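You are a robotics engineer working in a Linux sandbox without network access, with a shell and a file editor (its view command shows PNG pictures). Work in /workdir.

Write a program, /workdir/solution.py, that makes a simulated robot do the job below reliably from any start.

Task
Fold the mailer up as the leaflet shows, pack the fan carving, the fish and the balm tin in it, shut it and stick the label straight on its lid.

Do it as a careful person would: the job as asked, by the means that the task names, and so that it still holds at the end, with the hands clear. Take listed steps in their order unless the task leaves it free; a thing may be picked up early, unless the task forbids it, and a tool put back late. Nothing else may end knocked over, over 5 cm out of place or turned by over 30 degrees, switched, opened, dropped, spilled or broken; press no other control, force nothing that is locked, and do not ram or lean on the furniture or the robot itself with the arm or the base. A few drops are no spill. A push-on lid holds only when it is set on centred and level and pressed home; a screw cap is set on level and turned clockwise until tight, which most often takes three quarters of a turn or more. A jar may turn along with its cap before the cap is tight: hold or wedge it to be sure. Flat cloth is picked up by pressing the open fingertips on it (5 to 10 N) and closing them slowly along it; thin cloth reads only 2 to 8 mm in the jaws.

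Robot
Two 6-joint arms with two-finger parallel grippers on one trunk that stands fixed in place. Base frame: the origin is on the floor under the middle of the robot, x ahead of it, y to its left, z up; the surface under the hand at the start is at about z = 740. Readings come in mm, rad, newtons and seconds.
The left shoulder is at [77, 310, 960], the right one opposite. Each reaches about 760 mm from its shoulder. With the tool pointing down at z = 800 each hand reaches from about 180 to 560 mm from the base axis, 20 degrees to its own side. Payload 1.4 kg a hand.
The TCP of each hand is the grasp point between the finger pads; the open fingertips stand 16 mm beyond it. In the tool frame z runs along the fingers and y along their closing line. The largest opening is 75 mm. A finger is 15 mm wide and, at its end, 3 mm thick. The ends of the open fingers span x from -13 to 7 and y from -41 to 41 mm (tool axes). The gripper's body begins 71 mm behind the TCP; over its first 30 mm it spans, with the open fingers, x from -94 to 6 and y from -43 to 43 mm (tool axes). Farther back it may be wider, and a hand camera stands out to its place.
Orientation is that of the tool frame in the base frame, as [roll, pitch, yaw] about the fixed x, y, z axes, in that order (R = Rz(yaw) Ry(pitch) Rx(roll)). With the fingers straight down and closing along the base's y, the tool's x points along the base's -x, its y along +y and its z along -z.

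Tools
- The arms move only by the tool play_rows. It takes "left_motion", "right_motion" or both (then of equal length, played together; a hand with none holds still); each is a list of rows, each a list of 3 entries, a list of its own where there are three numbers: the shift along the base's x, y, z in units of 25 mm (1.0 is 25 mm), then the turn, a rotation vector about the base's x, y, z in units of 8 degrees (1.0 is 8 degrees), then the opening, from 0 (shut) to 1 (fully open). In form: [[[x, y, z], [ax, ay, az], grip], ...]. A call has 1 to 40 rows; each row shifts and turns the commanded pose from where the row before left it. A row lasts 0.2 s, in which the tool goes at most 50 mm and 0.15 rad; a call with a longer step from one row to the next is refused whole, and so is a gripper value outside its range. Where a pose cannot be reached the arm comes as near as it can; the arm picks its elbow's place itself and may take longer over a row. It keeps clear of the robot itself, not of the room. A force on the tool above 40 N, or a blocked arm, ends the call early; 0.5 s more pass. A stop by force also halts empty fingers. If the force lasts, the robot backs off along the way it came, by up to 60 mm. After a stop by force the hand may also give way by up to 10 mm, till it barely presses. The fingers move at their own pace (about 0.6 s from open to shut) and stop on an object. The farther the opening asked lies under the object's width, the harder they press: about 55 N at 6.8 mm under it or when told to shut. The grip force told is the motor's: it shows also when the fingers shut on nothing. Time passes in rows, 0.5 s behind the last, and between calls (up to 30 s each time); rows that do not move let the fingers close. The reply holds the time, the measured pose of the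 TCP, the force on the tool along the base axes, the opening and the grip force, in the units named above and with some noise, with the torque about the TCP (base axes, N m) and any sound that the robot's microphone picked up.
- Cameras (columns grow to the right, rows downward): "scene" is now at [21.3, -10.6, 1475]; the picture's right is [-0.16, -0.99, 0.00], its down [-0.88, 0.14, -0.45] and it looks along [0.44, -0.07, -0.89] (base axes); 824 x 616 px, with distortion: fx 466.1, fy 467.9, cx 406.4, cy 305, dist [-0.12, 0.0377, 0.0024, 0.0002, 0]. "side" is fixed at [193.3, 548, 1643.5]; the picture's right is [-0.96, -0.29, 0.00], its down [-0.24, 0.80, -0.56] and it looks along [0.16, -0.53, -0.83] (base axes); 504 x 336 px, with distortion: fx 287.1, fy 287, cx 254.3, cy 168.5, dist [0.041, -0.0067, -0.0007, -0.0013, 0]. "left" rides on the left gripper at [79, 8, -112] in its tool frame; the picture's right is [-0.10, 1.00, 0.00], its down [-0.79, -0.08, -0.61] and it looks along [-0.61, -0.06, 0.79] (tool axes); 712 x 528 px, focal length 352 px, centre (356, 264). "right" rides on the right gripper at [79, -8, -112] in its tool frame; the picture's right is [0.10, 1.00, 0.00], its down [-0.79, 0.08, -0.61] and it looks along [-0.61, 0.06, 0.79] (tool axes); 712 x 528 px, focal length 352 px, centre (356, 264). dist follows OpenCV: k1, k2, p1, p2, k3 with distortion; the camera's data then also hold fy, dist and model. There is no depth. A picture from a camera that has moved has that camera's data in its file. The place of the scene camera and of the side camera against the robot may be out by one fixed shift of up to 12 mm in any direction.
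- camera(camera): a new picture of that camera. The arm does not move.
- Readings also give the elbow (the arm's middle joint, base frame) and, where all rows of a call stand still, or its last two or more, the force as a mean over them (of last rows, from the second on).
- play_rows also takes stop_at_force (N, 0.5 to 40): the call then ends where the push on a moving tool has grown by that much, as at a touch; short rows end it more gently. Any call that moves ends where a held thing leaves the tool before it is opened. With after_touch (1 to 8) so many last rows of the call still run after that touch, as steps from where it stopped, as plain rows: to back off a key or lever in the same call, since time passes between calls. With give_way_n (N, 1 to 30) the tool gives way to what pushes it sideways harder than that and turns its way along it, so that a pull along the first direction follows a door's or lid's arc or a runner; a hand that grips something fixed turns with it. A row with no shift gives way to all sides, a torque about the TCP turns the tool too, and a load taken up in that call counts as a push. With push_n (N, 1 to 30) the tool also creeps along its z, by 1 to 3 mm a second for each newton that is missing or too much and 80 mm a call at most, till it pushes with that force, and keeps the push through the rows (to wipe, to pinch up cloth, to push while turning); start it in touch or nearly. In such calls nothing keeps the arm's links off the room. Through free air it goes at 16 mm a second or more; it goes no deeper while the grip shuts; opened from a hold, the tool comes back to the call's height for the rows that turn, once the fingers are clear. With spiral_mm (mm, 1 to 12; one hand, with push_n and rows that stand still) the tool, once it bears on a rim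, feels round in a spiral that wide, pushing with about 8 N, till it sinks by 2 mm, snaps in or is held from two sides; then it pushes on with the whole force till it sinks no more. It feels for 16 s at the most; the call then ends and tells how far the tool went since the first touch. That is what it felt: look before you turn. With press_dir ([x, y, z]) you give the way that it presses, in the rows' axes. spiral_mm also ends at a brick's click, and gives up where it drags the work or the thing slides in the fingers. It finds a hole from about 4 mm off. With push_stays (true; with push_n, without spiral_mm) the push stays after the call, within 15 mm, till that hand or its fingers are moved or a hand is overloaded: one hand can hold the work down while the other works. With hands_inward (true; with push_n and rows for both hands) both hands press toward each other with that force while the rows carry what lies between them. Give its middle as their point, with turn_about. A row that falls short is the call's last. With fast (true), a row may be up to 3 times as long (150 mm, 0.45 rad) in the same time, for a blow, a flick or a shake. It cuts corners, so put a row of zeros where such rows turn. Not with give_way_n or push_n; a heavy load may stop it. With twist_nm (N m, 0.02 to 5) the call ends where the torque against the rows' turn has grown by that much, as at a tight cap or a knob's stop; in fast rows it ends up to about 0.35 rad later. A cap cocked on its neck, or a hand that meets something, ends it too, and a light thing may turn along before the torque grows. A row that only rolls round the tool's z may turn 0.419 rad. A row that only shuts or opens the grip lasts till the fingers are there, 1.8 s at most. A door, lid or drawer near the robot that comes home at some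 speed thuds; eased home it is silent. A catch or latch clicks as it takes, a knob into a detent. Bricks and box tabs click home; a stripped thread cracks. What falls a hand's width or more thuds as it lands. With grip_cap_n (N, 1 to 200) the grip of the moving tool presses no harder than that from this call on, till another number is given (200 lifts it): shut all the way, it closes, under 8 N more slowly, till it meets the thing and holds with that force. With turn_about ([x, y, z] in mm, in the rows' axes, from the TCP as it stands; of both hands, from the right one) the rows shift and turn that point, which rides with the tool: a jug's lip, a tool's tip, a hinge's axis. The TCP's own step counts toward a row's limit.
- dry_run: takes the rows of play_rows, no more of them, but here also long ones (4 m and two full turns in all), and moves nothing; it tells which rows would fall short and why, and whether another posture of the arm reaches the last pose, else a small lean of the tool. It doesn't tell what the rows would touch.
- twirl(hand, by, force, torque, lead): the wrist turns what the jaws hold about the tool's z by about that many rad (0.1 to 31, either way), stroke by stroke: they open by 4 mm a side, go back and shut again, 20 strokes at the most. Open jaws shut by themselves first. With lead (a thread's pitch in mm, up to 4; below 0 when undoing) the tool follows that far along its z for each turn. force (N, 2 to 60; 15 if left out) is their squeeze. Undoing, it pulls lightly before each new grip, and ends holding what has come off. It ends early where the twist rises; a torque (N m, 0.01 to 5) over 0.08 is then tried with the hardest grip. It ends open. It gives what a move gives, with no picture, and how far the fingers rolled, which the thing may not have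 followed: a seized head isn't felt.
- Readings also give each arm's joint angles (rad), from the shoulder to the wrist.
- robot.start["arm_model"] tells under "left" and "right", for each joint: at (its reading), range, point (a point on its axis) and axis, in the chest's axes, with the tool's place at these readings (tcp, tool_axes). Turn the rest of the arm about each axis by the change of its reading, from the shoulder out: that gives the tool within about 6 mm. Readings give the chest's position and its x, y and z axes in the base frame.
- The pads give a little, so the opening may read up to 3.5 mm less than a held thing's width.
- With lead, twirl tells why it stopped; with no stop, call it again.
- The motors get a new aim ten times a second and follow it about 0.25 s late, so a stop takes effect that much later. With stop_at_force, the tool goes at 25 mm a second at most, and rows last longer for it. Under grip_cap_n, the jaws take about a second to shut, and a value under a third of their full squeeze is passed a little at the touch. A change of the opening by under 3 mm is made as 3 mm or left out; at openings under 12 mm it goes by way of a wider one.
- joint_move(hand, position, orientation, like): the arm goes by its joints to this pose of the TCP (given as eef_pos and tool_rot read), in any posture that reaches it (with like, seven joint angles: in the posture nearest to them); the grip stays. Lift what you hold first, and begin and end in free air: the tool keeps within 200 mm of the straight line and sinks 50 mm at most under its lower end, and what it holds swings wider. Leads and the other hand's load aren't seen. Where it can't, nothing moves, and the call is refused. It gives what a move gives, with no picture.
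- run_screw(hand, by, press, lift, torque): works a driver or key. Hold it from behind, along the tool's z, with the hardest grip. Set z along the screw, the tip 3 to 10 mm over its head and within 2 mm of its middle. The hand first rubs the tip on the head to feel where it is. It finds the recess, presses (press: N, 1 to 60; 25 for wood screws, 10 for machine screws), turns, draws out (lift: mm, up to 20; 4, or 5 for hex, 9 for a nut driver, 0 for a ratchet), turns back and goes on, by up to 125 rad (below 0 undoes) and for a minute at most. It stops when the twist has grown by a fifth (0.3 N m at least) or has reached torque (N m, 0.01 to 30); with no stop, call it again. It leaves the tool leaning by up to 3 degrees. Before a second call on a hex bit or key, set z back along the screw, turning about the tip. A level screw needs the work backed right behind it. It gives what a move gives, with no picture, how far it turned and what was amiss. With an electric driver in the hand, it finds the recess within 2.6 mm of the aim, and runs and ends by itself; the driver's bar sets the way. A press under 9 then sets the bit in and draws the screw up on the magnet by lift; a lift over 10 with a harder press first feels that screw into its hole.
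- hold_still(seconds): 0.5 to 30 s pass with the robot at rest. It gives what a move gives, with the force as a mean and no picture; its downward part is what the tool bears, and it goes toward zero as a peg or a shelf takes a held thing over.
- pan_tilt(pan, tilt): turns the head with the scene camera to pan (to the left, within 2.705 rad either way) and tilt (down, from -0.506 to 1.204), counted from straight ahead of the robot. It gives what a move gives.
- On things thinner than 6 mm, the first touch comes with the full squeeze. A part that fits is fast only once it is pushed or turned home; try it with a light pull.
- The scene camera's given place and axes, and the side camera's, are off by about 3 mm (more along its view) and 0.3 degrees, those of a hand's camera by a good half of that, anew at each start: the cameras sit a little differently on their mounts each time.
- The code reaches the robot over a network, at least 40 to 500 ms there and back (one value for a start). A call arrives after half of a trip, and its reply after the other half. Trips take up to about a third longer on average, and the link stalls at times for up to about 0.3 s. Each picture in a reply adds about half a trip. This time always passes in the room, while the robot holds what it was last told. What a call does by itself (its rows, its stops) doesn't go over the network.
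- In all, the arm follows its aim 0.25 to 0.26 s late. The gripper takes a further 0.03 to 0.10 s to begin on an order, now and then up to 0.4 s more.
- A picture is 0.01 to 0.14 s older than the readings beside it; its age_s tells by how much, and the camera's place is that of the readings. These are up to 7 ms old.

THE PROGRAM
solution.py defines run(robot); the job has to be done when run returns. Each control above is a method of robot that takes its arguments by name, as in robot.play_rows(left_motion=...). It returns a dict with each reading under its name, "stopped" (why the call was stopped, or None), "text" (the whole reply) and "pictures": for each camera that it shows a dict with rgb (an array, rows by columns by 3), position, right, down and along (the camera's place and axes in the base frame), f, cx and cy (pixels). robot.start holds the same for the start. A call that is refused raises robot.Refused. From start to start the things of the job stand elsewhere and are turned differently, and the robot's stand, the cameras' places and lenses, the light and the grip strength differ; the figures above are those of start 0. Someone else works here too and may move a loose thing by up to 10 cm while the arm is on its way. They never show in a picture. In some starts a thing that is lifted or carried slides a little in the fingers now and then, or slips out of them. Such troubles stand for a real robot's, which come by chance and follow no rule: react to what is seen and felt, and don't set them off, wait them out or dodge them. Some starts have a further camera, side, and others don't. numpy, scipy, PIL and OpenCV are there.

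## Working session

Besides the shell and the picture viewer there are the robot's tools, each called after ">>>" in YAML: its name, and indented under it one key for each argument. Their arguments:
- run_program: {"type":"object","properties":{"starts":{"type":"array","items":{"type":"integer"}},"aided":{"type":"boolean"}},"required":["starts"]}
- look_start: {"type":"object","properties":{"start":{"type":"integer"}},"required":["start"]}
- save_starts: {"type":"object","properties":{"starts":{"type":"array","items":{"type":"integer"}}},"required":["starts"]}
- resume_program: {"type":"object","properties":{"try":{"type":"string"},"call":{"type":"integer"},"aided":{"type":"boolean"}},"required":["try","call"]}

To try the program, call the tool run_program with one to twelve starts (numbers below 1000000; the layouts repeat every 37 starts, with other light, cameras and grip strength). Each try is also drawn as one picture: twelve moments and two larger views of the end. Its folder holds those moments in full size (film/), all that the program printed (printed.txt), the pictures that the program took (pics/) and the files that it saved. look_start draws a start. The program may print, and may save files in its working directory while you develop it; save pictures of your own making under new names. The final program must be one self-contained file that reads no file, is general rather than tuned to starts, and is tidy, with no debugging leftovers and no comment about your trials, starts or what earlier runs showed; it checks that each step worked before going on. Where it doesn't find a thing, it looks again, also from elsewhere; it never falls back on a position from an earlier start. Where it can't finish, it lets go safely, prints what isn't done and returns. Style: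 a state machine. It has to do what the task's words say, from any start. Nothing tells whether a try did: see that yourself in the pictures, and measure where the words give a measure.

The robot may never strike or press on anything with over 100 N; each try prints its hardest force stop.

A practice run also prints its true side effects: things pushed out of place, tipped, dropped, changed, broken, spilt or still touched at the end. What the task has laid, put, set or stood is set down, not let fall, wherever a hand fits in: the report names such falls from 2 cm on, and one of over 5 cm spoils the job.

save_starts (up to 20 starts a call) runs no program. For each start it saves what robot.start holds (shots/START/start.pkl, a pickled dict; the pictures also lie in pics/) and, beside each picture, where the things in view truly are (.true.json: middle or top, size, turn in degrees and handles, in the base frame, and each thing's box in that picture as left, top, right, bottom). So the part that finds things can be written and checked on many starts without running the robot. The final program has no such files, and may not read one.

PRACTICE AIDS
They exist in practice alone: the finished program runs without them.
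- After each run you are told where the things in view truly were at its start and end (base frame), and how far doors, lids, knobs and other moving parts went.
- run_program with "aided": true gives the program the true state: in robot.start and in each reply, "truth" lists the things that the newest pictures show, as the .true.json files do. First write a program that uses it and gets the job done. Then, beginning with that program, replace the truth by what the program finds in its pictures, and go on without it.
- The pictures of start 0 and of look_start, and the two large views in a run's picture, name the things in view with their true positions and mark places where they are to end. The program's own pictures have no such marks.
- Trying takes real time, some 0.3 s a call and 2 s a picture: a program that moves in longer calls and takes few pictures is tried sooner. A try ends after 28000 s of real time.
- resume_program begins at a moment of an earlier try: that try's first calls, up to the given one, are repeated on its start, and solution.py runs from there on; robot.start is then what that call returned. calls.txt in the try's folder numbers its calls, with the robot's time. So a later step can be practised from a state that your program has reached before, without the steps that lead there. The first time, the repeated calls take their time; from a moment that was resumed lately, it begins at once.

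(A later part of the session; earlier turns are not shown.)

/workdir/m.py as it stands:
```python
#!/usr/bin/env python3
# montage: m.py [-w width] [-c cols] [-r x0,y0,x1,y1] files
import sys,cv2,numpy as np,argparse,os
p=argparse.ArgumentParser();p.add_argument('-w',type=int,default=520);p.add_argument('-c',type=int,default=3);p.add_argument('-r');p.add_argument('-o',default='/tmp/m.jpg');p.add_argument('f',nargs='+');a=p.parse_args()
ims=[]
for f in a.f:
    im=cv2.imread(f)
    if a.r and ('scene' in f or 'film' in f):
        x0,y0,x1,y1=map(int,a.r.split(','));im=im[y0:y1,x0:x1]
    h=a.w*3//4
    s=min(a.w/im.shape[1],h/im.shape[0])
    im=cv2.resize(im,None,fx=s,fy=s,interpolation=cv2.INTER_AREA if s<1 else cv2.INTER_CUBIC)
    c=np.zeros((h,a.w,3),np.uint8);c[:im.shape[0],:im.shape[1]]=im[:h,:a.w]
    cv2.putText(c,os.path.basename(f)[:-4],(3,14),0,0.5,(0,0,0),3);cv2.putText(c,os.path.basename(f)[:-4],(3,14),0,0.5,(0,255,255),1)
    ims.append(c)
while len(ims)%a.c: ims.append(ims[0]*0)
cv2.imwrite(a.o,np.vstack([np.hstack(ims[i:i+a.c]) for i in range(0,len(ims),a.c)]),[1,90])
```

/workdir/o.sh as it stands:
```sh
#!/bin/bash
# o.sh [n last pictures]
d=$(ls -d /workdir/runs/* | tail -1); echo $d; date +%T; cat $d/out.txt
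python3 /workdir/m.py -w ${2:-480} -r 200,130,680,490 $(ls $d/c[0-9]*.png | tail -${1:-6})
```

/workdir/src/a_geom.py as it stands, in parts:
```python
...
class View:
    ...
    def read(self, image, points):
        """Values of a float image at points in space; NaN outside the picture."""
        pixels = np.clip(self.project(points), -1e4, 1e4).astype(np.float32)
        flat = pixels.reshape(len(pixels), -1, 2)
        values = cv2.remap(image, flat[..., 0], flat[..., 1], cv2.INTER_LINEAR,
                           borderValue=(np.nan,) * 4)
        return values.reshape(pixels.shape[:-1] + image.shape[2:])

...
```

>>> resume_program:
  try: "013_start28"
  call: 42
  aided: true

```text
start 28: the program ran to its end; ended at 66 s after 1 calls; force stops 0; side effects: none; picture: runs/018_start28/film.png
truly, at the start (base frame, mm): mailer middle [341.0, -122.0, 741.0], turned -86.0 degrees; fan carving middle [563.0, 209.0, 757.0], turned -92.0 degrees; mailer inside top [345.0, -122.0, 743.0], turned -86.0 degrees; fish middle [483.0, 213.0, 757.0], turned -92.0 degrees; balm tin middle [403.0, 215.0, 757.0], turned -92.0 degrees; label middle [462.0, -435.0, 815.0], turned -90.0 degrees; mailer front wall middle [243.0, -130.0, 741.0], turned to 0.0 degrees (shut 90.0, open 0.0); mailer back wall middle [439.0, -115.0, 741.0], turned to -0.0 degrees (shut 90.0, open 0.0); mailer right outer wall middle [351.0, -257.0, 741.0], turned to 0.0 degrees (shut 90.0, open 0.0); mailer left outer wall middle [331.0, 12.0, 741.0], turned to 0.0 degrees (shut 90.0, open 0.0); yellow duster middle [308.0, 366.0, 758.0], its own corners [[218.0, 404.0, 741.0], [199.0, 359.0, 741.0], [398.0, 365.0, 741.0], [348.0, 435.0, 743.0]], 31% lying open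; mailer right front ear middle [253.0, -252.0, 741.0], turned to -0.0 degrees (shut 90.0, open 0.0); mailer left front ear middle [235.0, -7.0, 741.0], turned to -0.0 degrees (shut 90.0, open 0.0); mailer right back ear middle [446.0, -238.0, 741.0], turned to 0.0 degrees (shut 90.0, open 0.0); mailer left back ear middle [428.0, 7.0, 741.0], turned to 0.0 degrees (shut 90.0, open 0.0); mailer right wall top middle [354.0, -297.0, 741.0], turned to 0.0 degrees (shut 90.0, open 0.0)
truly, at the end (base frame, mm): mailer middle [341.0, -122.0, 741.0], turned -86.0 degrees; fan carving middle [563.0, 209.0, 757.0], turned -92.0 degrees; mailer inside top [345.0, -122.0, 743.0], turned -86.0 degrees; fish middle [483.0, 213.0, 757.0], turned -92.0 degrees; balm tin middle [403.0, 215.0, 757.0], turned -92.0 degrees; label middle [462.0, -435.0, 815.0], turned -90.0 degrees; yellow duster middle [308.0, 366.0, 758.0], its own corners [[218.0, 404.0, 741.0], [199.0, 359.0, 741.0], [398.0, 365.0, 741.0], [348.0, 435.0, 743.0]], 31% lying open; mailer right inner wall middle [357.0, -336.0, 741.0], turned to 0.0 degrees (shut 90.0, open 0.0); mailer right wall top middle [354.0, -297.0, 741.0], turned to 0.0 degrees (shut 90.0, open 0.0); label feeder middle [500.0, -435.0, 777.0], turned -90.0 degrees; mailer right front ear middle [253.0, -252.0, 741.0], turned to -0.0 degrees (shut 90.0, open 0.0); mailer right outer wall middle [351.0, -257.0, 741.0], turned to 0.0 degrees (shut 90.0, open 0.0); blue duster middle [534.0, 374.0, 755.0], its own corners [[510.0, 367.0, 746.0], [465.0, 342.0, 741.0], [644.0, 345.0, 741.0], [640.0, 470.0, 741.0]], 35% lying open; mailer right back ear middle [446.0, -238.0, 741.0], turned to 0.0 degrees (shut 90.0, open 0.0); order board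 middle [483.0, 212.0, 744.0], turned -92.0 degrees; mailer front wall middle [243.0, -130.0, 741.0], turned to 0.0 degrees (shut 90.0, open 0.0)
truly, parts that move: mailer front wall turns from 90 (shut) to 0 (open) degrees: 0 at the start, 0 to 0 on the way, 0 at the end; mailer back wall turns from 90 (shut) to 0 (open) degrees: -0 at the start, -0 to -0 on the way, -0 at the end; mailer right outer wall turns from 90 (shut) to 0 (open) degrees: 0 at the start, 0 to 0 on the way, 0 at the end; mailer left outer wall turns from 90 (shut) to 0 (open) degrees: 0 at the start, 0 to 0 on the way, 0 at the end; mailer right front ear turns from 90 (shut) to 0 (open) degrees: -0 at the start, -0 to -0 on the way, -0 at the end; mailer left front ear turns from 90 (shut) to 0 (open) degrees: -0 at the start, -0 to -0 on the way, -0 at the end; mailer right back ear turns from 90 (shut) to 0 (open) degrees: 0 at the start, 0 to 0 on the way, 0 at the end; mailer left back ear turns from 90 (shut) to 0 (open) degrees: 0 at the start, 0 to 0 on the way, 0 at the end
```

```bash
cd /workdir; ./o.sh
```

```text
/workdir/runs/018_start28
09:36:30
Traceback (most recent call last):
  File "solution.py", line 658, in run
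    try: experiment(job)
         ~~~~~~~~~~^^^^^
  File "solution.py", line 664, in experiment
    press_down(L,box,u=90,w=30,heading=80,pitch=32,gap=60);show(L,'hold')
    ~~~~~~~~~~^^^^^^^^^^^^^^^^^^^^^^^^^^^^^^^^^^^^^^^^^^^^
  File "solution.py", line 460, in press_down
    hand.fly(frame, z=above, **stance)
    ~~~~~~~~^^^^^^^^^^^^^^^^^^^^^^^^^^
  File "solution.py", line 288, in fly
    done = self.play([(start + way * share, stance['gap'], np.zeros(3)) for share in shares])
  File "solution.py", line 247, in play
    shortfall = self.robot.dry_run(**motion)[self.name + ' hand would fall short']
                ~~~~~~~~~~~~~~~~~~~~~~~~~~~~^^^^^^^^^^^^^^^^^^^^^^^^^^^^^^^^^^^^^^
KeyError: 'left hand would fall short'
ls: cannot access '/workdir/runs/018_start28/c[0-9]*.png': No such file or directory
usage: m.py [-h] [-w W] [-c C] [-r R] [-o O] f [f ...]
m.py: error: the following arguments are required: f
```

```bash
cd /workdir && ls && wc -l src/* dev/* && cat src/a_geom.py src/b_arm.py
```

```text
dev
m.py
mk.py
o.sh
old
pics
runs
shots
solution.py
src
start0
tool_sheet.py
   99 src/a_geom.py
  209 src/b_arm.py
  139 src/c_flat.py
   75 src/f_moves.py
   72 src/h_job.py
   54 dev/bot1.py
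  105 dev/bot2.py
   20 dev/cam.py
   66 dev/debug.py
   26 dev/e1.py
   22 dev/e2.py
   28 dev/e3.py
   59 dev/flat.py
   40 dev/kin.py
   39 dev/lib0.py
   15 dev/reach.py
   14 dev/replay.py
   25 dev/x1.py
   30 dev/x2.py
   22 dev/x3.py
 1159 total
"""Fold a roll-end mailer, pack three goods in it, shut it and label it.

Lengths are in mm, angles in degrees, forces in newtons. Heights count from the table top.
The mailer's frame has its origin in the middle of its floor, u toward the lid, v to the left.
"""
import cv2
import numpy as np
from scipy.optimize import least_squares
from scipy.spatial.transform import Rotation
from scipy.special import erf

TABLE = 740.0
CARD = 2.8


class Failed(Exception):
    """A step did not have its effect."""


# ---------------------------------------------------------------- geometry

def turn(vector):
    """Rotation matrix of a rotation vector in degrees."""
    return cv2.Rodrigues(np.radians(np.asarray(vector, float)))[0]


def turn_of(matrix):
    """Rotation vector in degrees of a rotation matrix."""
    return np.degrees(Rotation.from_matrix(matrix).as_rotvec())


def sin(angle):
    return np.sin(np.radians(angle))


def cos(angle):
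    return np.cos(np.radians(angle))


def unit(vectors):
    return vectors / (np.linalg.norm(vectors, axis=-1, keepdims=True) + 1e-12)


class Frame:
    """A place and a turn on the table."""

    def __init__(self, x=0.0, y=0.0, yaw=0.0):
        self.x, self.y, self.yaw = x, y, yaw
        self.origin = np.array([x, y, TABLE])
        self.axes = turn([0, 0, yaw])

    def world(self, points):
        return np.asarray(points, float) @ self.axes.T + self.origin

    def local(self, points):
        return (np.asarray(points, float) - self.origin) @ self.axes

    def moved(self, du, dv, dyaw):
        return Frame(*self.world([du, dv, 0])[:2], self.yaw + dyaw)


class View:
    """A picture with its camera."""

    def __init__(self, picture):
        self.rgb = picture['rgb']
        self.place = np.array(picture['position'], float)
        left, _, right = np.linalg.svd(np.c_[picture['right'], picture['down'], picture['along']])
        self.axes = left @ right
        self.lens = np.array([[picture['f'], 0, picture['cx']],
                              [0, picture.get('fy', picture['f']), picture['cy']], [0, 0, 1.0]])
        self.dist = np.array(picture.get('dist', np.zeros(5)), float)
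        self.shade = np.log(self.rgb[..., :2].astype(np.float32).mean(2) + 8)

    def project(self, points):
        seen = (np.asarray(points, float) - self.place) @ self.axes
        depth = np.maximum(seen[..., 2], 1e-3)
        x, y = seen[..., 0] / depth, seen[..., 1] / depth
        k1, k2, p1, p2, k3 = self.dist
        r = np.minimum(x * x + y * y, 4)
        radial = 1 + r * (k1 + r * (k2 + r * k3))
        bent = np.stack([x * radial + 2 * p1 * x * y + p2 * (r + 2 * x * x),
                         y * radial + p1 * (r + 2 * y * y) + 2 * p2 * x * y], -1)
        return bent * self.lens[[0, 1], [0, 1]] + self.lens[:2, 2]

    def read(self, image, points):
        """Values of a float image at points in space; NaN outside the picture."""
        pixels = np.clip(self.project(points), -1e4, 1e4).astype(np.float32)
        flat = pixels.reshape(len(pixels), -1, 2)
        values = cv2.remap(image, flat[..., 0], flat[..., 1], cv2.INTER_LINEAR,
                           borderValue=(np.nan,) * 4)
        return values.reshape(pixels.shape[:-1] + image.shape[2:])

    def plan(self, image, frame, half, cell, height):
        """The image laid on a level square round a frame: rows run along u, columns along v."""
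        steps = np.arange(-half, half + cell / 2, cell)
        grid = np.stack(np.meshgrid(steps, steps, [height], indexing='ij'), -1)[:, :, 0]
        return self.read(image, frame.world(grid))


# ---------------------------------------------------------------- arms

DOWN = np.diag([-1.0, 1, -1])
FLANGE = np.array([[0, 0, 1.0], [0, 1, 0], [-1, 0, 0]])
WRIST_TO_TCP = np.array([166.3, 0, -44])
FINGERTIP = np.array([-2, 0, 16.0])
FINGERTIP_HALF_WIDTH = 7.5
LOWEST = np.array([-147, -88, -88, -88, -88, -118.0])
HIGHEST = np.array([147, 118, 85, 88, 88, 118.0])
FRICTION_LAG = np.array([0.12, 0.3, 0.3, 0.55, 0.6, 0.65])
STIFFNESS = np.radians([350, 350, 400, 30, 22, 20]) * 1000
WIDEST = 75.0
INNER, MIDDLE, OUTER = 1, 0, -1


class Chain:
    """Kinematics of one arm, with the joint offsets and the base shift that its readings lack."""

    def __init__(self, side):
        self.base = np.array([60, 300.0 * side, 960])
        self.offsets, self.shift = np.zeros(6), np.zeros(3)

    def links(self, joints):
        """Joint places, joint axes, TCP and tool axes as the robot reckons them."""
        place, axes, places, spins = self.base, np.eye(3), [], []
        reaches = (0, 0, 0), (20, 0, 0), (0, 0, 264), (245, 0, 60), (74, 0, 0), (0, 0, 0)
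        for reach, axis, angle in zip(reaches, (2, 1, 1, 1, 2, 0), joints):
            place = place + axes @ reach
            places.append(place)
            spins.append(axes[:, axis])
            axes = axes @ turn(np.eye(3)[axis] * angle)
        return np.array(places), np.array(spins), place + axes @ WRIST_TO_TCP, axes @ FLANGE

    def solve(self, tcp, axes):
        """Joint angles for a TCP pose as the robot reckons it."""
        last = axes @ FLANGE.T
        wrist = tcp - last @ WRIST_TO_TCP - self.base
        swing = np.arctan2(wrist[1], wrist[0])
        m = turn([0, 0, -np.degrees(swing)]) @ last
        dip = (np.arctan2(-m[2, 0], m[0, 0]) + 2) % (2 * np.pi) - 2
        out, up = np.hypot(*wrist[:2]) - 20 - 74 * np.cos(dip), wrist[2] + 74 * np.sin(dip)
        upper, fore = 264, np.hypot(245, 60)
        bend = np.arccos(np.clip((out**2 + up**2 - upper**2 - fore**2) / (2 * upper * fore), -1, 1))
        shoulder = np.arctan2(out, up) - np.arctan2(fore * np.sin(bend), upper + fore * np.cos(bend))
        elbow = bend - np.arctan2(245, 60)
        return np.degrees([swing, shoulder, elbow, dip - shoulder - elbow,
                           np.arcsin(np.clip(m[1, 0], -1, 1)), np.arctan2(-m[1, 2], m[1, 1])])

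    def true_tcp(self, joints):
        tcp, axes = self.links(joints + self.offsets)[2:]
        return tcp + self.shift, axes

    def joints_for(self, tip, axes):
        return self.solve(tip - axes @ FINGERTIP - self.shift, axes) - self.offsets

    def give(self, joints, force):
        """How far the soft joints yield when the fingertips push with a force."""
        places, spins, tcp, axes = self.links(joints)
        return np.cross(spins, tcp + axes @ FINGERTIP - places) @ force / STIFFNESS


def room(joints):
    """Degrees left to the nearest joint limit or to the stretched elbow."""
    return min((joints - LOWEST).min(), (HIGHEST - joints).min(), joints[2] + 70)


class Hand:
    """One arm, moved by stances. A stance is given in a frame, alike for both hands:

    u, w, z  the working point; w counts toward the hand's own side
    finger   which point that is: the INNER or OUTER finger's tip, or the MIDDLE between them
    heading  turn from +u toward the other hand's side
    roll     lean of the fingers toward the inner finger
    pitch    lean of the fingers toward the heading
    gap      opening
    push     force (u, w, z) that the working point is to exert
    """

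    KEYS = 'u', 'w', 'z', 'finger', 'heading', 'roll', 'pitch', 'gap', 'push'
    PLAIN = dict(finger=MIDDLE, heading=0, roll=0, pitch=0, gap=0, push=np.zeros(3))

    def __init__(self, robot, name, reply):
        self.robot, self.name = robot, name
        self.side = 1 if name == 'left' else -1
        self.mirror = np.array([1, self.side, 1])
        self.chain = Chain(self.side)
        self.frame, self.stance, self.parked = Frame(), None, False
        self.take(reply)
        self.rest_here()
        self.asked_gap = min(self.gap, WIDEST)

    def take(self, reply):
        """Note the readings of a reply."""
        self.reply = reply
        self.tcp = np.array(reply[self.name + '_eef_pos'], float)
        self.axes = Rotation.from_euler('xyz', reply[self.name + '_tool_rot']).as_matrix()
        self.joints = self.chain.solve(self.tcp, self.axes)
        self.gap = reply[self.name + '_finger_gap']
        self.force = np.array(reply[self.name + '_wrist_force'], float)

    def rest_here(self):
        self.command, self.wanted, self.lead = (self.tcp, self.axes), self.joints, np.zeros(6)

    def to_finger(self, axes, finger, gap):
        """From the middle of the fingertips to the working point, at the height of its lower corner."""
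        return axes[:, 1] * -self.side * finger * gap / 2 - [0, 0, FINGERTIP_HALF_WIDTH * abs(axes[2, 0])]

    def joints_at(self, frame, stance):
        """Joints for a stance; the tool leans away from it where the wrist would meet a limit."""
        axes = (frame.axes @ turn([0, 0, -self.side * stance['heading']])
                @ turn([-self.side * stance['roll'], 0, 0]) @ turn([0, -stance['pitch'], 0]) @ DOWN)
        point = frame.world(self.mirror * [stance['u'], stance['w'], stance['z']])
        low, high = LOWEST + 3 - np.minimum(self.chain.offsets, 0), HIGHEST - 3 - np.maximum(self.chain.offsets, 0)
        for _ in range(30):
            joints = self.chain.joints_for(point - self.to_finger(axes, stance['finger'], stance['gap']), axes)
            excess = (joints - np.clip(joints, low, high))[3:]
            if np.abs(excess).max() < 0.05:
                break
            axes = turn(-0.7 * excess @ self.chain.links(joints)[1][3:]) @ axes
        return joints

    def where(self):
        """Where the working point has got to, as (u, w, z)."""
        tcp, axes = self.chain.true_tcp(self.joints)
        point = tcp + axes @ FINGERTIP + self.to_finger(axes, self.stance['finger'], self.gap)
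        return self.frame.local(point) * self.mirror

    def miss(self):
        return self.where() - [self.stance[key] for key in 'uwz']

    def play(self, steps, **options):
        """Run (joints, gap, force) steps, leading the joints by their friction and their give."""
        rows, states = [], []
        command, wanted, lead = self.command, self.wanted, self.lead
        for joints, gap, force in steps:
            lead, wanted = np.clip(lead + 8 * (joints - wanted), -FRICTION_LAG, FRICTION_LAG), joints
            led = np.clip(joints + lead + self.chain.give(joints, force), LOWEST + 0.5, HIGHEST - 0.5)
            tcp, axes = self.chain.links(led)[2:]
            shift, spin = tcp - command[0], turn_of(axes @ command[1].T)
            parts = int(max(np.linalg.norm(shift) / 49, np.linalg.norm(spin) / 8.4)) + 1
            for _ in range(parts):
                command = command[0] + shift / parts, turn(spin / parts) @ command[1]
                rows.append([list(shift / parts / 25), list(spin / parts / 8), float(np.clip(gap / WIDEST, 0, 1))])
                states.append((command, wanted, lead, gap))
        for first in range(0, len(rows), 40):
            motion = {self.name + '_motion': rows[first:first + 40]}
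            shortfall = self.robot.dry_run(**motion)[self.name + ' hand would fall short']
            if 'short by' in str(shortfall):
                raise Failed(f'the {self.name} hand would fall short: {shortfall}')
            self.take(self.robot.play_rows(**motion, **options))
            self.command, self.wanted, self.lead, self.asked_gap = states[:first + 40][-1]
            self.parked = False
            if self.reply['stopped']:
                self.rest_here()
                return False
        return True

    def sweep(self, changes, speed=25, settle=0, **options):
        """Go straight from stance to stance, each given by what changes; speed in mm a row."""
        steps, old = [], self.stance
        for change in changes:
            new = {**old, **change}
            way = np.linalg.norm([new[key] - old[key] for key in 'uwz'])
            swing = np.linalg.norm([new[key] - old[key] for key in ('heading', 'roll', 'pitch')])
            jaws = abs(new['gap'] * new['finger'] - old['gap'] * old['finger'])
            count = int(np.ceil(max(way / change.get('speed', speed), swing / 7, jaws / 12, 1)))
            for share in np.arange(1, count + 1) / count:
                stance = {key: np.multiply(old[key], 1 - share) + np.multiply(new[key], share)
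                          for key in self.KEYS}
                steps.append((self.joints_at(self.frame, stance), stance['gap'],
                              self.frame.axes @ (self.mirror * stance['push'])))
            old = new
        done = self.play(steps + steps[-1:] * settle, **options)
        self.stance = old
        if not done:
            self.stance.update(zip('uwz', self.where()), push=np.zeros(3))
        return done

    def go(self, speed=25, settle=0, **change):
        return self.sweep([change], speed, settle)

    def fly(self, frame, **stance):
        """Go by the joints, through free air, to a stance in a frame."""
        stance = {**self.PLAIN, **stance}
        start, way = self.wanted, self.joints_at(frame, stance) - self.wanted
        count = int(np.abs(way * [1.6, 1.6, 1.6, 1, 1, 1]).max() / 7) + 1
        shares = np.r_[np.arange(1, count), count - 0.3, count] / count
        done = self.play([(start + way * share, stance['gap'], np.zeros(3)) for share in shares])
        self.frame, self.stance = frame, stance
        return done

    def park(self):
        if not self.parked:
            self.fly(Frame(), u=300, w=450, z=180, heading=-20, gap=self.asked_gap)
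            self.parked = True

    def look(self):
        """A picture of the hand's camera, placed where it truly is."""
        view = View(self.robot.camera(camera=self.name)['pictures'][self.name])
        view.mount = self.axes.T @ (view.place - self.tcp), self.axes.T @ view.axes
        view.joints = self.joints
        self.place_view(view)
        return view

    def place_view(self, view):
        tcp, axes = self.chain.true_tcp(view.joints)
        view.place, view.axes = tcp + axes @ view.mount[0], axes @ view.mount[1]
```

```bash
cd /workdir && cat src/c_flat.py src/f_moves.py src/h_job.py
```

```text
# ---------------------------------------------------------------- the flat blank

OUTLINE = [(322, 0), (322, 63), (319.3, 73), (312, 80.3), (302, 83), (255, 83), (255, 88),
           (247.3, 88), (225, 150.8), (187.5, 150.8), (165, 135), (149, 118), (140.3, 103),
           (137, 88.5), (133, 95), (129.5, 129.5), (116, 152.5), (63, 152.5), (63, 173), (59, 173),
           (56.5, 250), (-56.5, 250), (-59, 173), (-63, 173), (-63, 152.5), (-116, 152.5),
           (-129.5, 129.5), (-132, 96), (-134.5, 96), (-134.5, 12)]
CREASES = [((61.5, 0), (61.5, 92)), ((-61.5, 0), (-61.5, 92)), ((134.6, 0), (134.6, 84)),
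           ((254.4, 0), (254.4, 80)), ((-15, 98.2), (15, 98.2)), ((68, 95), (128, 95)),
           ((-68, 95), (-128, 95)), ((142, 87.3), (244, 87.3))]


def blank_marks(spacing=12):
    """Points on the blank's outline and creases, their normals, and which are creases."""
    marks = []
    for crease, lines in enumerate((zip(OUTLINE, OUTLINE[1:]), CREASES)):
        for start, end in np.array(list(lines), float):
            along = unit(end - start)
            count = int(np.linalg.norm(end - start) / spacing + 0.3)
            for index in range(count):
                u, v = start + (end - start) * (index + 0.5) / count
                if not (v > 249 and 16 < abs(u) < 49):
                    marks += [(u, v * side, CARD, along[1], -along[0] * side, 0, crease)
                              for side in (1, -1)]
    marks = np.array(marks)
    return marks[:, :3], marks[:, 3:6], marks[:, 6] > 0


MARKS, NORMALS, IS_CREASE = blank_marks()


def search_blank(view, near, reach, swing, cell=2.0, blur=1.2):
    """The frame, within reach and swing of another, where the blank's outline fits best."""
    rim, span = int(350 / cell), int(reach / cell)
    plan = cv2.GaussianBlur(view.plan(view.shade, near, (rim + span) * cell, cell, CARD), (0, 0), blur)
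    slope = np.nan_to_num(np.stack(np.gradient(plan)))
    slope /= np.hypot(*slope) + 0.02
    best = -np.inf, None
    for yaw in np.arange(-swing, swing + 0.1, 1.0):
        axes = turn([0, 0, yaw])
        cells = np.rint(MARKS[~IS_CREASE] @ axes.T / cell).astype(int) + rim
        score = np.zeros((2 * span + 1,) * 2, np.float32)
        for (row, column, _), (du, dv, _) in zip(cells, (NORMALS[~IS_CREASE] @ axes.T).tolist()):
            patch = slope[:, row:row + 2 * span + 1, column:column + 2 * span + 1]
            score += du * patch[0] + dv * patch[1]
        if score.max() > best[0]:
            row, column = np.unravel_index(score.argmax(), score.shape)
            best = score.max(), near.moved((row - span) * cell, (column - span) * cell, yaw)
    return best[1]


def match_marks(view, frame, reach):
    """Marks of the blank found within reach: their places, their pixels, their normals there."""
    points, normals = frame.world(MARKS), NORMALS @ frame.axes.T
    alongs = np.cross([0, 0, 1], normals)
    sight = view.place - points
    rim_seen = np.maximum((sight * normals).sum(1) / sight[:, 2] * CARD, 0)
    window, across = np.arange(-6, 6.1, 0.5), np.arange(-reach - 6, reach + 6.1, 0.5)
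    strips = (points[:, None, None] + across[:, None, None] * normals[:, None, None]
              + np.linspace(-5, 5, 9)[:, None] * alongs[:, None, None])
    profiles = view.read(view.shade, strips).mean(2)
    pixels = view.project(points)
    crossing = unit(view.project(points + alongs) - pixels)[:, ::-1] * [1, -1]
    scale = np.abs(((view.project(points + normals) - pixels) * crossing).sum(1))
    usable = np.isfinite(profiles).all(1) & (sight @ view.axes[:, 2] < -20) & (scale > 0.33)
    found, shifts = [], []
    for index in np.flatnonzero(usable):
        blur = 1.27 / scale[index]
        if IS_CREASE[index]:
            model = -0.12 * np.exp(-window**2 / (8 + blur**2))
        else:
            model = 0.5 * erf((window - rim_seen[index]) / blur) - 0.4 * erf(window / blur)
        model -= model.mean()
        cuts = np.lib.stride_tricks.sliding_window_view(profiles[index], len(window))
        cuts = cuts - cuts.mean(1, keepdims=True)
        fit = cuts @ unit(model) / np.sqrt((cuts**2).sum(1) + 0.1 * model @ model)
        top = fit.argmax()
        if fit[top] > 0.55 and 0 < top < len(fit) - 1:
            before, peak, after = fit[top - 1:top + 2]
            found.append(index)
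            shifts.append((top + 0.5 * (before - after) / (before - 2 * peak + after)) / 2 - reach)
    seen = points[found] + normals[found] * np.array(shifts)[:, None]
    return points[found], view.project(seen), crossing[found]


def mark_errors(view, matches):
    points, pixels, crossing = matches
    return ((view.project(points) - pixels) * crossing).sum(1)


def settle_view(view, frame, reaches, looseness):
    """Move a view's camera until it sees the blank at the frame; give the marks that agree."""
    place, axes, change = view.place, view.axes, np.zeros(6)

    def errors(change, matches):
        shift, spin = np.split(change * looseness, 2)
        view.place = frame.origin + shift + turn([0, 0, spin[2]]) @ (place - frame.origin)
        view.axes = turn(spin) @ axes
        return np.r_[mark_errors(view, matches), change * 0.5]

    for reach in reaches:
        matches = match_marks(view, frame, reach)
        for loss, scale in ('soft_l1', 0.5), ('cauchy', reach / 6):
            change = least_squares(errors, change, loss=loss, f_scale=scale, args=(matches,)).x
        agree = np.abs(errors(change, matches)[:-6]) < 1
    return [part[agree] for part in matches]


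def carry_view(view, seen, true):
    """Move a view's camera along the table so that what it saw at one frame lies at another."""
    view.place, view.axes = true.world(seen.local(view.place)), true.axes @ seen.axes.T @ view.axes


def hide_shut_fingers(view, side):
    outline = np.array([(354, 203), (375, 245), (455, 345), (460, 385), (522, 385), (522, 528),
                        (150, 528), (150, 398), (240, 398), (255, 325), (335, 245)])
    outline = (outline - (356, 264)) * (-side, 1) * view.lens[0, 0] / 352 + view.lens[:2, 2]
    mask = cv2.fillPoly(np.zeros(view.shade.shape, np.uint8), [outline.astype(np.int32)], 1)
    view.shade[cv2.dilate(mask, np.ones((17, 17))) > 0] = np.nan


def fit_arm(hand, sightings):
    """Set the arm's joint offsets and base shift so that its camera's sightings agree."""
    chain = hand.chain

    def errors(values):
        chain.offsets, chain.shift = values[:6], values[6:]
        misses = [values / [3, 3, 3, 5, 5, 6, 15, 15, 10]]
        for view, place, axes in sightings:
            hand.place_view(view)
            ahead = [0, 0, 170]
            misses += [view.place + view.axes @ ahead - place - axes @ ahead,
                       3 * turn_of(view.axes @ axes.T)]
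        return np.concatenate(misses)

    result = least_squares(errors, np.r_[chain.offsets, chain.shift], loss='soft_l1')
    return np.linalg.norm(errors(result.x)[9:].reshape(-1, 6), axis=1)


# ---------------------------------------------------------------- folding moves

HALF_DEPTH = 61.5
WALL = 73.0
EAR_HINGE, EAR = 95.0, 57.5
SIDE_HINGE, SIDE_EDGE, ROLL_HINGE = 98.2, 250.0, 175.0
NO_PUSH = (0, 0, 0)


def press_down(hand, frame, above=45, force=20, **stance):
    """Set the fingertips on the card and leave them pressing."""
    hand.fly(frame, z=above, **stance)
    hand.sweep([dict(z=12), dict(z=1, speed=4)])
    hand.sweep([dict(z=hand.where()[2], push=(0, 0, -0.6 * force))])


def feel_table(hand):
    """Lower the working point on the table, and give the height at which it touches."""
    hand.sweep([dict(z=8), dict(z=-4, speed=3)])
    return hand.where()[2] + np.clip(0.06 * hand.force[2], 0, 1.2)


def on_arc(key, hinge, angle, radius, height=CARD / 2, force=0.0, **rest):
    """The stance on a flap that is folded up by an angle, pushing toward its hinge."""
    out = np.sign(hinge) * cos(angle)
    push = -force * np.array([out * (key == 'u'), out * (key == 'w'), sin(angle)])
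    return {key: hinge + radius * out, 'z': height + radius * sin(angle), 'push': push, **rest}


def lift_by_edge(hand, key, hinge, length, angle):
    """Raise a flap that lies flat by the friction of a finger pad against its edge."""
    for attempt in range(4):
        hand.go(**{key: hinge + np.sign(hinge) * (length + 6 + 2 * attempt)}, z=14, push=NO_PUSH)
        table = feel_table(hand)
        hand.sweep([on_arc(key, hinge, 0, length + 6 * (1 - share), table - 3.5, 11 * share)
                    for share in np.linspace(0, 1, 6)])
        hand.sweep([on_arc(key, hinge, a, length, table, 8) for a in np.arange(0, 12.6, 2.5)])
        show(hand, 'lift %.1f' % table)
        if hand.miss()['uw'.index(key)] * np.sign(hinge) > -8:
            hand.sweep([on_arc(key, hinge, a, length, table, 7) for a in np.linspace(17, angle, 7)])
            return
    raise Failed('a flap slips off the finger')


def crease_back_ear(hand, box):
    """Fold a back ear over on the flat back wall, so far that it springs back to upright."""
    hand.fly(box, u=88, w=160, z=45, roll=6, pitch=15, gap=45, finger=OUTER)
    lift_by_edge(hand, 'w', EAR_HINGE, EAR, 45)
    show(hand, 'ear45')
    hand.sweep([dict(w=EAR_HINGE, z=42, push=NO_PUSH), on_arc('w', EAR_HINGE, 120, 42)]
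               + [on_arc('w', EAR_HINGE, a, 42, CARD, gap=20) for a in (140, 155, 164)], speed=9)
    show(hand, 'ear165')
    hand.go(z=70, w=40)


def on_back_ear(wall, pitch, up=40, out=24):
    """The stance on a back ear, so far up its wall and out from it, with the wall at an angle."""
    return dict(u=HALF_DEPTH + up * cos(wall) - out * sin(wall),
                z=CARD / 2 + up * sin(wall) + out * cos(wall) - FINGERTIP_HALF_WIDTH * sin(pitch), pitch=pitch)


def lift_front_wall(hand, box):
    hand.fly(box, u=-125, w=45, z=70, heading=90, roll=-4, pitch=25, gap=72, finger=INNER)
    lift_by_edge(hand, 'u', -HALF_DEPTH, WALL, 45)
    show(hand, 'front45')
    hand.sweep([dict(u=-50, z=54, push=NO_PUSH, gap=35)], speed=9)
    show(hand, 'front100')


def crease_front_wall(hand):
    hand.sweep([on_arc('u', -HALF_DEPTH, a, 55, CARD, gap=20, roll=0) for a in (115, 130, 145, 155, 162)], speed=9)
    show(hand, 'front160')
    hand.sweep([on_arc('u', -HALF_DEPTH, a, 58, CARD, gap=30) for a in (140, 115, 85)] + [dict(z=100)], speed=15)


# ---------------------------------------------------------------- the job

SURVEY = [dict(u=10, w=60, z=130, heading=20, pitch=-10), dict(u=20, w=110, z=110, heading=85),
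          dict(u=10, w=70, z=70, heading=100, roll=-20), dict(u=30, w=120, z=80, heading=65, pitch=20),
          dict(u=20, w=110, z=90, heading=40, roll=25), dict(u=10, w=90, z=80, roll=35),
          dict(u=30, w=50, z=70, pitch=15), dict(u=10, w=0, z=70, heading=-30, roll=-10, pitch=-15)]


class Job:
    """The states of the job. Each does one step, checks it, and names the state that follows."""

    def __init__(self, robot):
        self.robot = robot
        self.left, self.right = self.hands = [Hand(robot, name, robot.start) for name in ('left', 'right')]
        self.box = None
        self.scene_pose = None

    def other(self, hand):
        return self.right if hand is self.left else self.left

    def scene(self):
        view = View(self.robot.camera(camera='scene')['pictures']['scene'])
        if self.scene_pose:
            view.place, view.axes = self.scene_pose
        return view

    def park(self):
        for hand in self.hands:
            hand.park()

    def find_blank(self):
        """Find the blank, and take the scene camera's sight of it as the measure of all places."""
        self.park()
        for pan, tilt in (-0.1, 1.08), (-0.4, 1.0), (0.3, 1.0):
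            self.robot.pan_tilt(pan=pan, tilt=tilt)
            view = self.scene()
            self.box = search_blank(view, Frame(350, 400 * pan), 240, 60, cell=3.0)
            place = view.place
            if len(settle_view(view, self.box, (8, 4, 3), [30, 30, 8, 0.3, 0.3, 5])[0]) > 110:
                self.scene_pose = view.place, view.axes
                return
        raise Failed('the blank is not in sight')

    def locate_blank(self):
        view = self.scene()
        rough = search_blank(view, self.box, 130, 40, cell=3.0)
        if len(settle_view(view, rough, (8, 4, 3), [30, 30, 0, 0, 0, 5])[0]) < 80:
            raise Failed('the blank is not in sight')
        place, axes = self.scene_pose
        back = axes @ view.axes.T
        self.box = Frame(*(place + back @ (rough.origin - view.place))[:2], rough.yaw + turn_of(back)[2])

    def survey(self, hand):
        """Learn an arm's errors from its camera's pictures of the blank."""
        sightings, before = [], self.box
        square = Frame(np.clip(self.box.x, 310, 380), self.box.y)
        for stance in SURVEY:
            hand.fly(square, **stance)
            view = hand.look()
            hide_shut_fingers(view, hand.side)
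            carry_view(view, search_blank(view, self.box, 60, 12, blur=2), self.box)
            if len(settle_view(view, self.box, (15, 8, 4, 3), [30, 30, 30, 8, 8, 8])[0]) > 40:
                sightings.append((view, view.place, view.axes))
                misses = fit_arm(hand, sightings)
        hand.fly(square, u=0, w=100, z=160)
        hand.park()
        self.locate_blank()
        note('survey', len(sightings), misses, hand.chain.offsets, hand.chain.shift, self.box.origin - before.origin)
        if len(sightings) < 5 or np.sort(misses)[4] > 5 or np.linalg.norm(self.box.origin - before.origin) > 2:
            raise Failed(f'the {hand.name} arm is not calibrated')
```

```bash
cd /workdir && cat dev/debug.py dev/x2.py mk.py o.sh m.py
```

```text
# ======== development harness
import pickle, os, time, traceback, glob
np.set_printoptions(precision=1, suppress=True, linewidth=220)
_out=open('out.txt','w')
def note(*a): print(*[round(x,1) if isinstance(x,(float,np.floating)) else x for x in a],file=_out,flush=True)
SHORT={'front wall':'F','back wall':'B','lid':'L','outer wall':'o','wall top':'t','inner wall':'i','front ear':'fe','back ear':'be','lid wing':'w'}
def short(n):
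    n=n[7:]
    for s in('left ','right '):
        if n.startswith(s): return s[0].upper()+SHORT.get(n[len(s):],n[len(s):])
    return SHORT.get(n,n)
class Spy:
    def __init__(s,r,n=0): s._r=r; s.n=n; s.start=r.start; s.Refused=r.Refused; s.T={}; s.now={}; s.clock=0; s.see(r.start); s.log=[]
    def see(s,rep):
        s.now={t['name']:t for t in rep.get('truth') or []}; s.T.update(s.now); s.clock=rep.get('clock',s.clock)
    def __getattr__(s,k):
        f=getattr(s._r,k)
        def g(**kw):
            s.n+=1; rep=f(**kw); s.see(rep)
            if rep.get('stopped'): note('  STOP',s.n,rep['stopped'])
            snd={x:rep[x] for x in rep if 'sound' in x or 'heard' in x}
            if snd: note('  SOUND',s.n,snd)
            elif any(w in rep['text'] for w in ('click','thud','crack')): note('  TEXT',s.n,[l for l in rep['text'].split('\n') if any(w in l for w in ('click','thud','crack'))])
            if k=='camera':
                c=kw['camera'];p=rep['pictures'][c];cv2.imwrite(f'c{s.n:03d}_{c}.png',p['rgb'][:,:,::-1]);rep=dict(rep,cam=dict({x:v for x,v in p.items() if x!='rgb'},name=c))
            if k!='dry_run': s.log.append((s.n,k,{x:v for x,v in rep.items() if x!='pictures'}))
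            return rep
        return g
def angles(T): return ' '.join(f"{short(n)}={t['now']:.0f}" for n,t in T.items() if 'now' in t and abs(t['now'])>0.5)
def show(hand,tag=''):
    m=SPY.T.get('mailer',{})
    note(SPY.n,tag,hand.name[0],'t%.0f'%SPY.clock,'at',hand.where(),'miss',hand.miss(),'F',hand.force,'gap',hand.gap,'|',m.get('centre'),m.get('yaw'),m.get('tilt'),angles(SPY.now))
def snap(c='scene'):
    SPY.camera(camera=c); note(SPY.n,'pic',c,angles(SPY.now))
PIV={'mailer':(0,0),'mailer right outer wall':(0,-98.3),'mailer left outer wall':(0,98.3),'mailer back wall':(61.5,0),'mailer front wall':(-61.5,0)}
def raw_true():
    T=SPY.now
    A=np.array([complex(*v) for n,v in PIV.items() if n in T]);B=np.array([complex(*T[n].get('pivot',T[n]['centre'])[:2]) for n in PIV if n in T])
    r=((B-B.mean())*np.conj(A-A.mean())).sum()+3000*np.exp(1j*np.radians(T['mailer']['yaw']+90));r/=abs(r);c=B.mean()-r*A.mean()
    return Frame(c.real,c.imag,np.degrees(np.angle(r)))
def true_box(job):
    t=raw_true();a,b=[Frame(*f) for f in job.dbg]
    return Frame(*b.world(a.local(t.origin))[:2],t.yaw-a.yaw+b.yaw)
def save(job,tag):
    for o in (job,*job.hands): o.robot=None
    d=dict(job.__dict__);H=[dict(h.__dict__,chain=h.chain.__dict__) for h in job.hands]
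    for k in('left','right','hands'):d.pop(k)
    enc=lambda d:{k:(('Frame',v.x,v.y,v.yaw) if isinstance(v,Frame) else v) for k,v in d.items()}
    pickle.dump((enc(d),[enc(h) for h in H]),open(f'state_{SPY.n}.pkl','wb'));note('== saved',SPY.n,tag,'t%.0f'%SPY.clock)
    for o in (job,*job.hands): o.robot=SPY
def load(job,blob):
    d,H=pickle.loads(blob)
    dec=lambda d:{k:(Frame(*v[1:]) if isinstance(v,tuple) and v and isinstance(v[0],str) and v[0]=='Frame' else v) for k,v in d.items()}
    job.__dict__.update(dec(d))
    for h,x in zip(job.hands,H): h.chain.__dict__.update(x.pop('chain'));h.__dict__.update(dec(x))
    for o in (job,*job.hands): o.robot=SPY
def run(robot):
    global SPY
    SPY=Spy(robot,RESUME_N)
    if 'left_eef_pos' not in SPY.start: SPY.start=SPY.hold_still(seconds=0.5)
    job=Job(SPY)
    if RESUME: load(job,RESUME)
    try: experiment(job)
    except Exception: note(traceback.format_exc())
    pickle.dump(SPY.log,open('log.pkl','wb'))
def experiment(job):
    L,R=job.hands;box=job.box
    press_down(L,box,u=90,w=30,heading=80,pitch=32,gap=60);show(L,'hold')
    crease_back_ear(R,true_box(job));show(R,'ear done');snap()
    L.sweep([dict(z=30,push=NO_PUSH),dict(z=60,w=160)])
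    press_down(R,true_box(job),u=90,w=30,above=60,heading=80,pitch=32,gap=60);show(R,'hold')
    crease_back_ear(L,true_box(job));show(L,'ear done');snap()
    save(job,'ears')
    L.go(w=EAR_HINGE,z=80,finger=MIDDLE,roll=0,gap=40,u=101,pitch=5)
    R.go(z=20,push=NO_PUSH)
    press_down(R,true_box(job),u=-10,w=20,above=20,heading=90,pitch=32,gap=60);show(R,'hold')
    L.frame=true_box(job)
    L.go(speed=12,**on_back_ear(0,5));show(L,'on ear');snap('left')
    L.go(gap=0,settle=3);show(L,'grip')
    for a in (20,40,58):
        L.sweep([on_back_ear(x,5+x) for x in np.linspace(a-15,a,4)]);show(L,a)
    snap()
    L.sweep([on_back_ear(x,5+x) for x in np.linspace(52,25,5)]);show(L,25)
    R.sweep([dict(z=30,push=NO_PUSH),dict(z=120)]);R.park()
    a,b=L.frame,Frame(365,box.y-10,-10)
    L.play([(L.joints_at(Frame(*(np.array([a.x,a.y,a.yaw])*(1-s)+np.array([b.x,b.y,b.yaw])*s)),L.stance),0,np.zeros(3)) for s in np.linspace(0,1,12)])
    L.frame=b;show(L,'moved')
    L.go(gap=30,settle=2);L.go(z=110);t=true_box(job);note(t.x-b.x,t.y-b.y,t.yaw-b.yaw);snap()
    save(job,'moved')
    L.fly(t,u=30,w=20,z=100,heading=90,pitch=30,gap=45)
    press_down(L,t,u=30,w=20,heading=90,pitch=30,gap=45);show(L,'hold')
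    lift_front_wall(R,true_box(job));snap()
    R.go(w=70,pitch=40)
    crease_front_wall(R);show(R,'front done');snap()
    save(job,'front')
#!/usr/bin/env python3
# mk.py experiment [run call]
import sys,glob
s=''.join(open(f).read() for f in sorted(glob.glob('/workdir/src/*.py')))+open('/workdir/dev/debug.py').read()
if len(sys.argv)>2:
    f=glob.glob(f'/workdir/runs/{int(sys.argv[2]):03d}_*/state_{sys.argv[3]}.pkl')[0];print(f)
    s+=f"RESUME_N={sys.argv[3]};RESUME={open(f,'rb').read()!r}\n"
else: s+='RESUME_N=0;RESUME=None\n'
s+=open(f'/workdir/dev/{sys.argv[1]}.py').read()
compile(s,'s','exec');open('/workdir/solution.py','w').write(s)
#!/bin/bash
# o.sh [n last pictures]
d=$(ls -d /workdir/runs/* | tail -1); echo $d; date +%T; cat $d/out.txt
python3 /workdir/m.py -w ${2:-480} -r 200,130,680,490 $(ls $d/c[0-9]*.png | tail -${1:-6})
#!/usr/bin/env python3
# montage: m.py [-w width] [-c cols] [-r x0,y0,x1,y1] files
import sys,cv2,numpy as np,argparse,os
p=argparse.ArgumentParser();p.add_argument('-w',type=int,default=520);p.add_argument('-c',type=int,default=3);p.add_argument('-r');p.add_argument('-o',default='/tmp/m.jpg');p.add_argument('f',nargs='+');a=p.parse_args()
ims=[]
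for f in a.f:
    im=cv2.imread(f)
    if a.r and ('scene' in f or 'film' in f):
        x0,y0,x1,y1=map(int,a.r.split(','));im=im[y0:y1,x0:x1]
    h=a.w*3//4
    s=min(a.w/im.shape[1],h/im.shape[0])
    im=cv2.resize(im,None,fx=s,fy=s,interpolation=cv2.INTER_AREA if s<1 else cv2.INTER_CUBIC)
    c=np.zeros((h,a.w,3),np.uint8);c[:im.shape[0],:im.shape[1]]=im[:h,:a.w]
    cv2.putText(c,os.path.basename(f)[:-4],(3,14),0,0.5,(0,0,0),3);cv2.putText(c,os.path.basename(f)[:-4],(3,14),0,0.5,(0,255,255),1)
    ims.append(c)
while len(ims)%a.c: ims.append(ims[0]*0)
cv2.imwrite(a.o,np.vstack([np.hstack(ims[i:i+a.c]) for i in range(0,len(ims),a.c)]),[1,90])
```

```bash
cd /workdir && python3 - <<'E'
s=open('src/b_arm.py').read()
s=s.replace("self.robot.dry_run(**motion)[self.name + ' hand would fall short']","self.robot.dry_run(**motion).get(self.name + ' hand would fall short')")
open('src/b_arm.py','w').write(s)
E
./mk.py x2 13 42; ls runs; ls start0/pics
```

```text
/workdir/runs/013_start28/state_42.pkl
003_start0
004_start0
005_start0
006_start0
007_start0
008_start0
009_start0
010_start0
011_start0
012_start0
012_start1
012_start19
012_start20
013_start28
014_start28
015_start28
016_start28
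017_start30
018_start28
000_left.json
000_left.png
000_right.json
000_right.png
000_scene.json
000_scene.png
000_side.json
000_side.png
```

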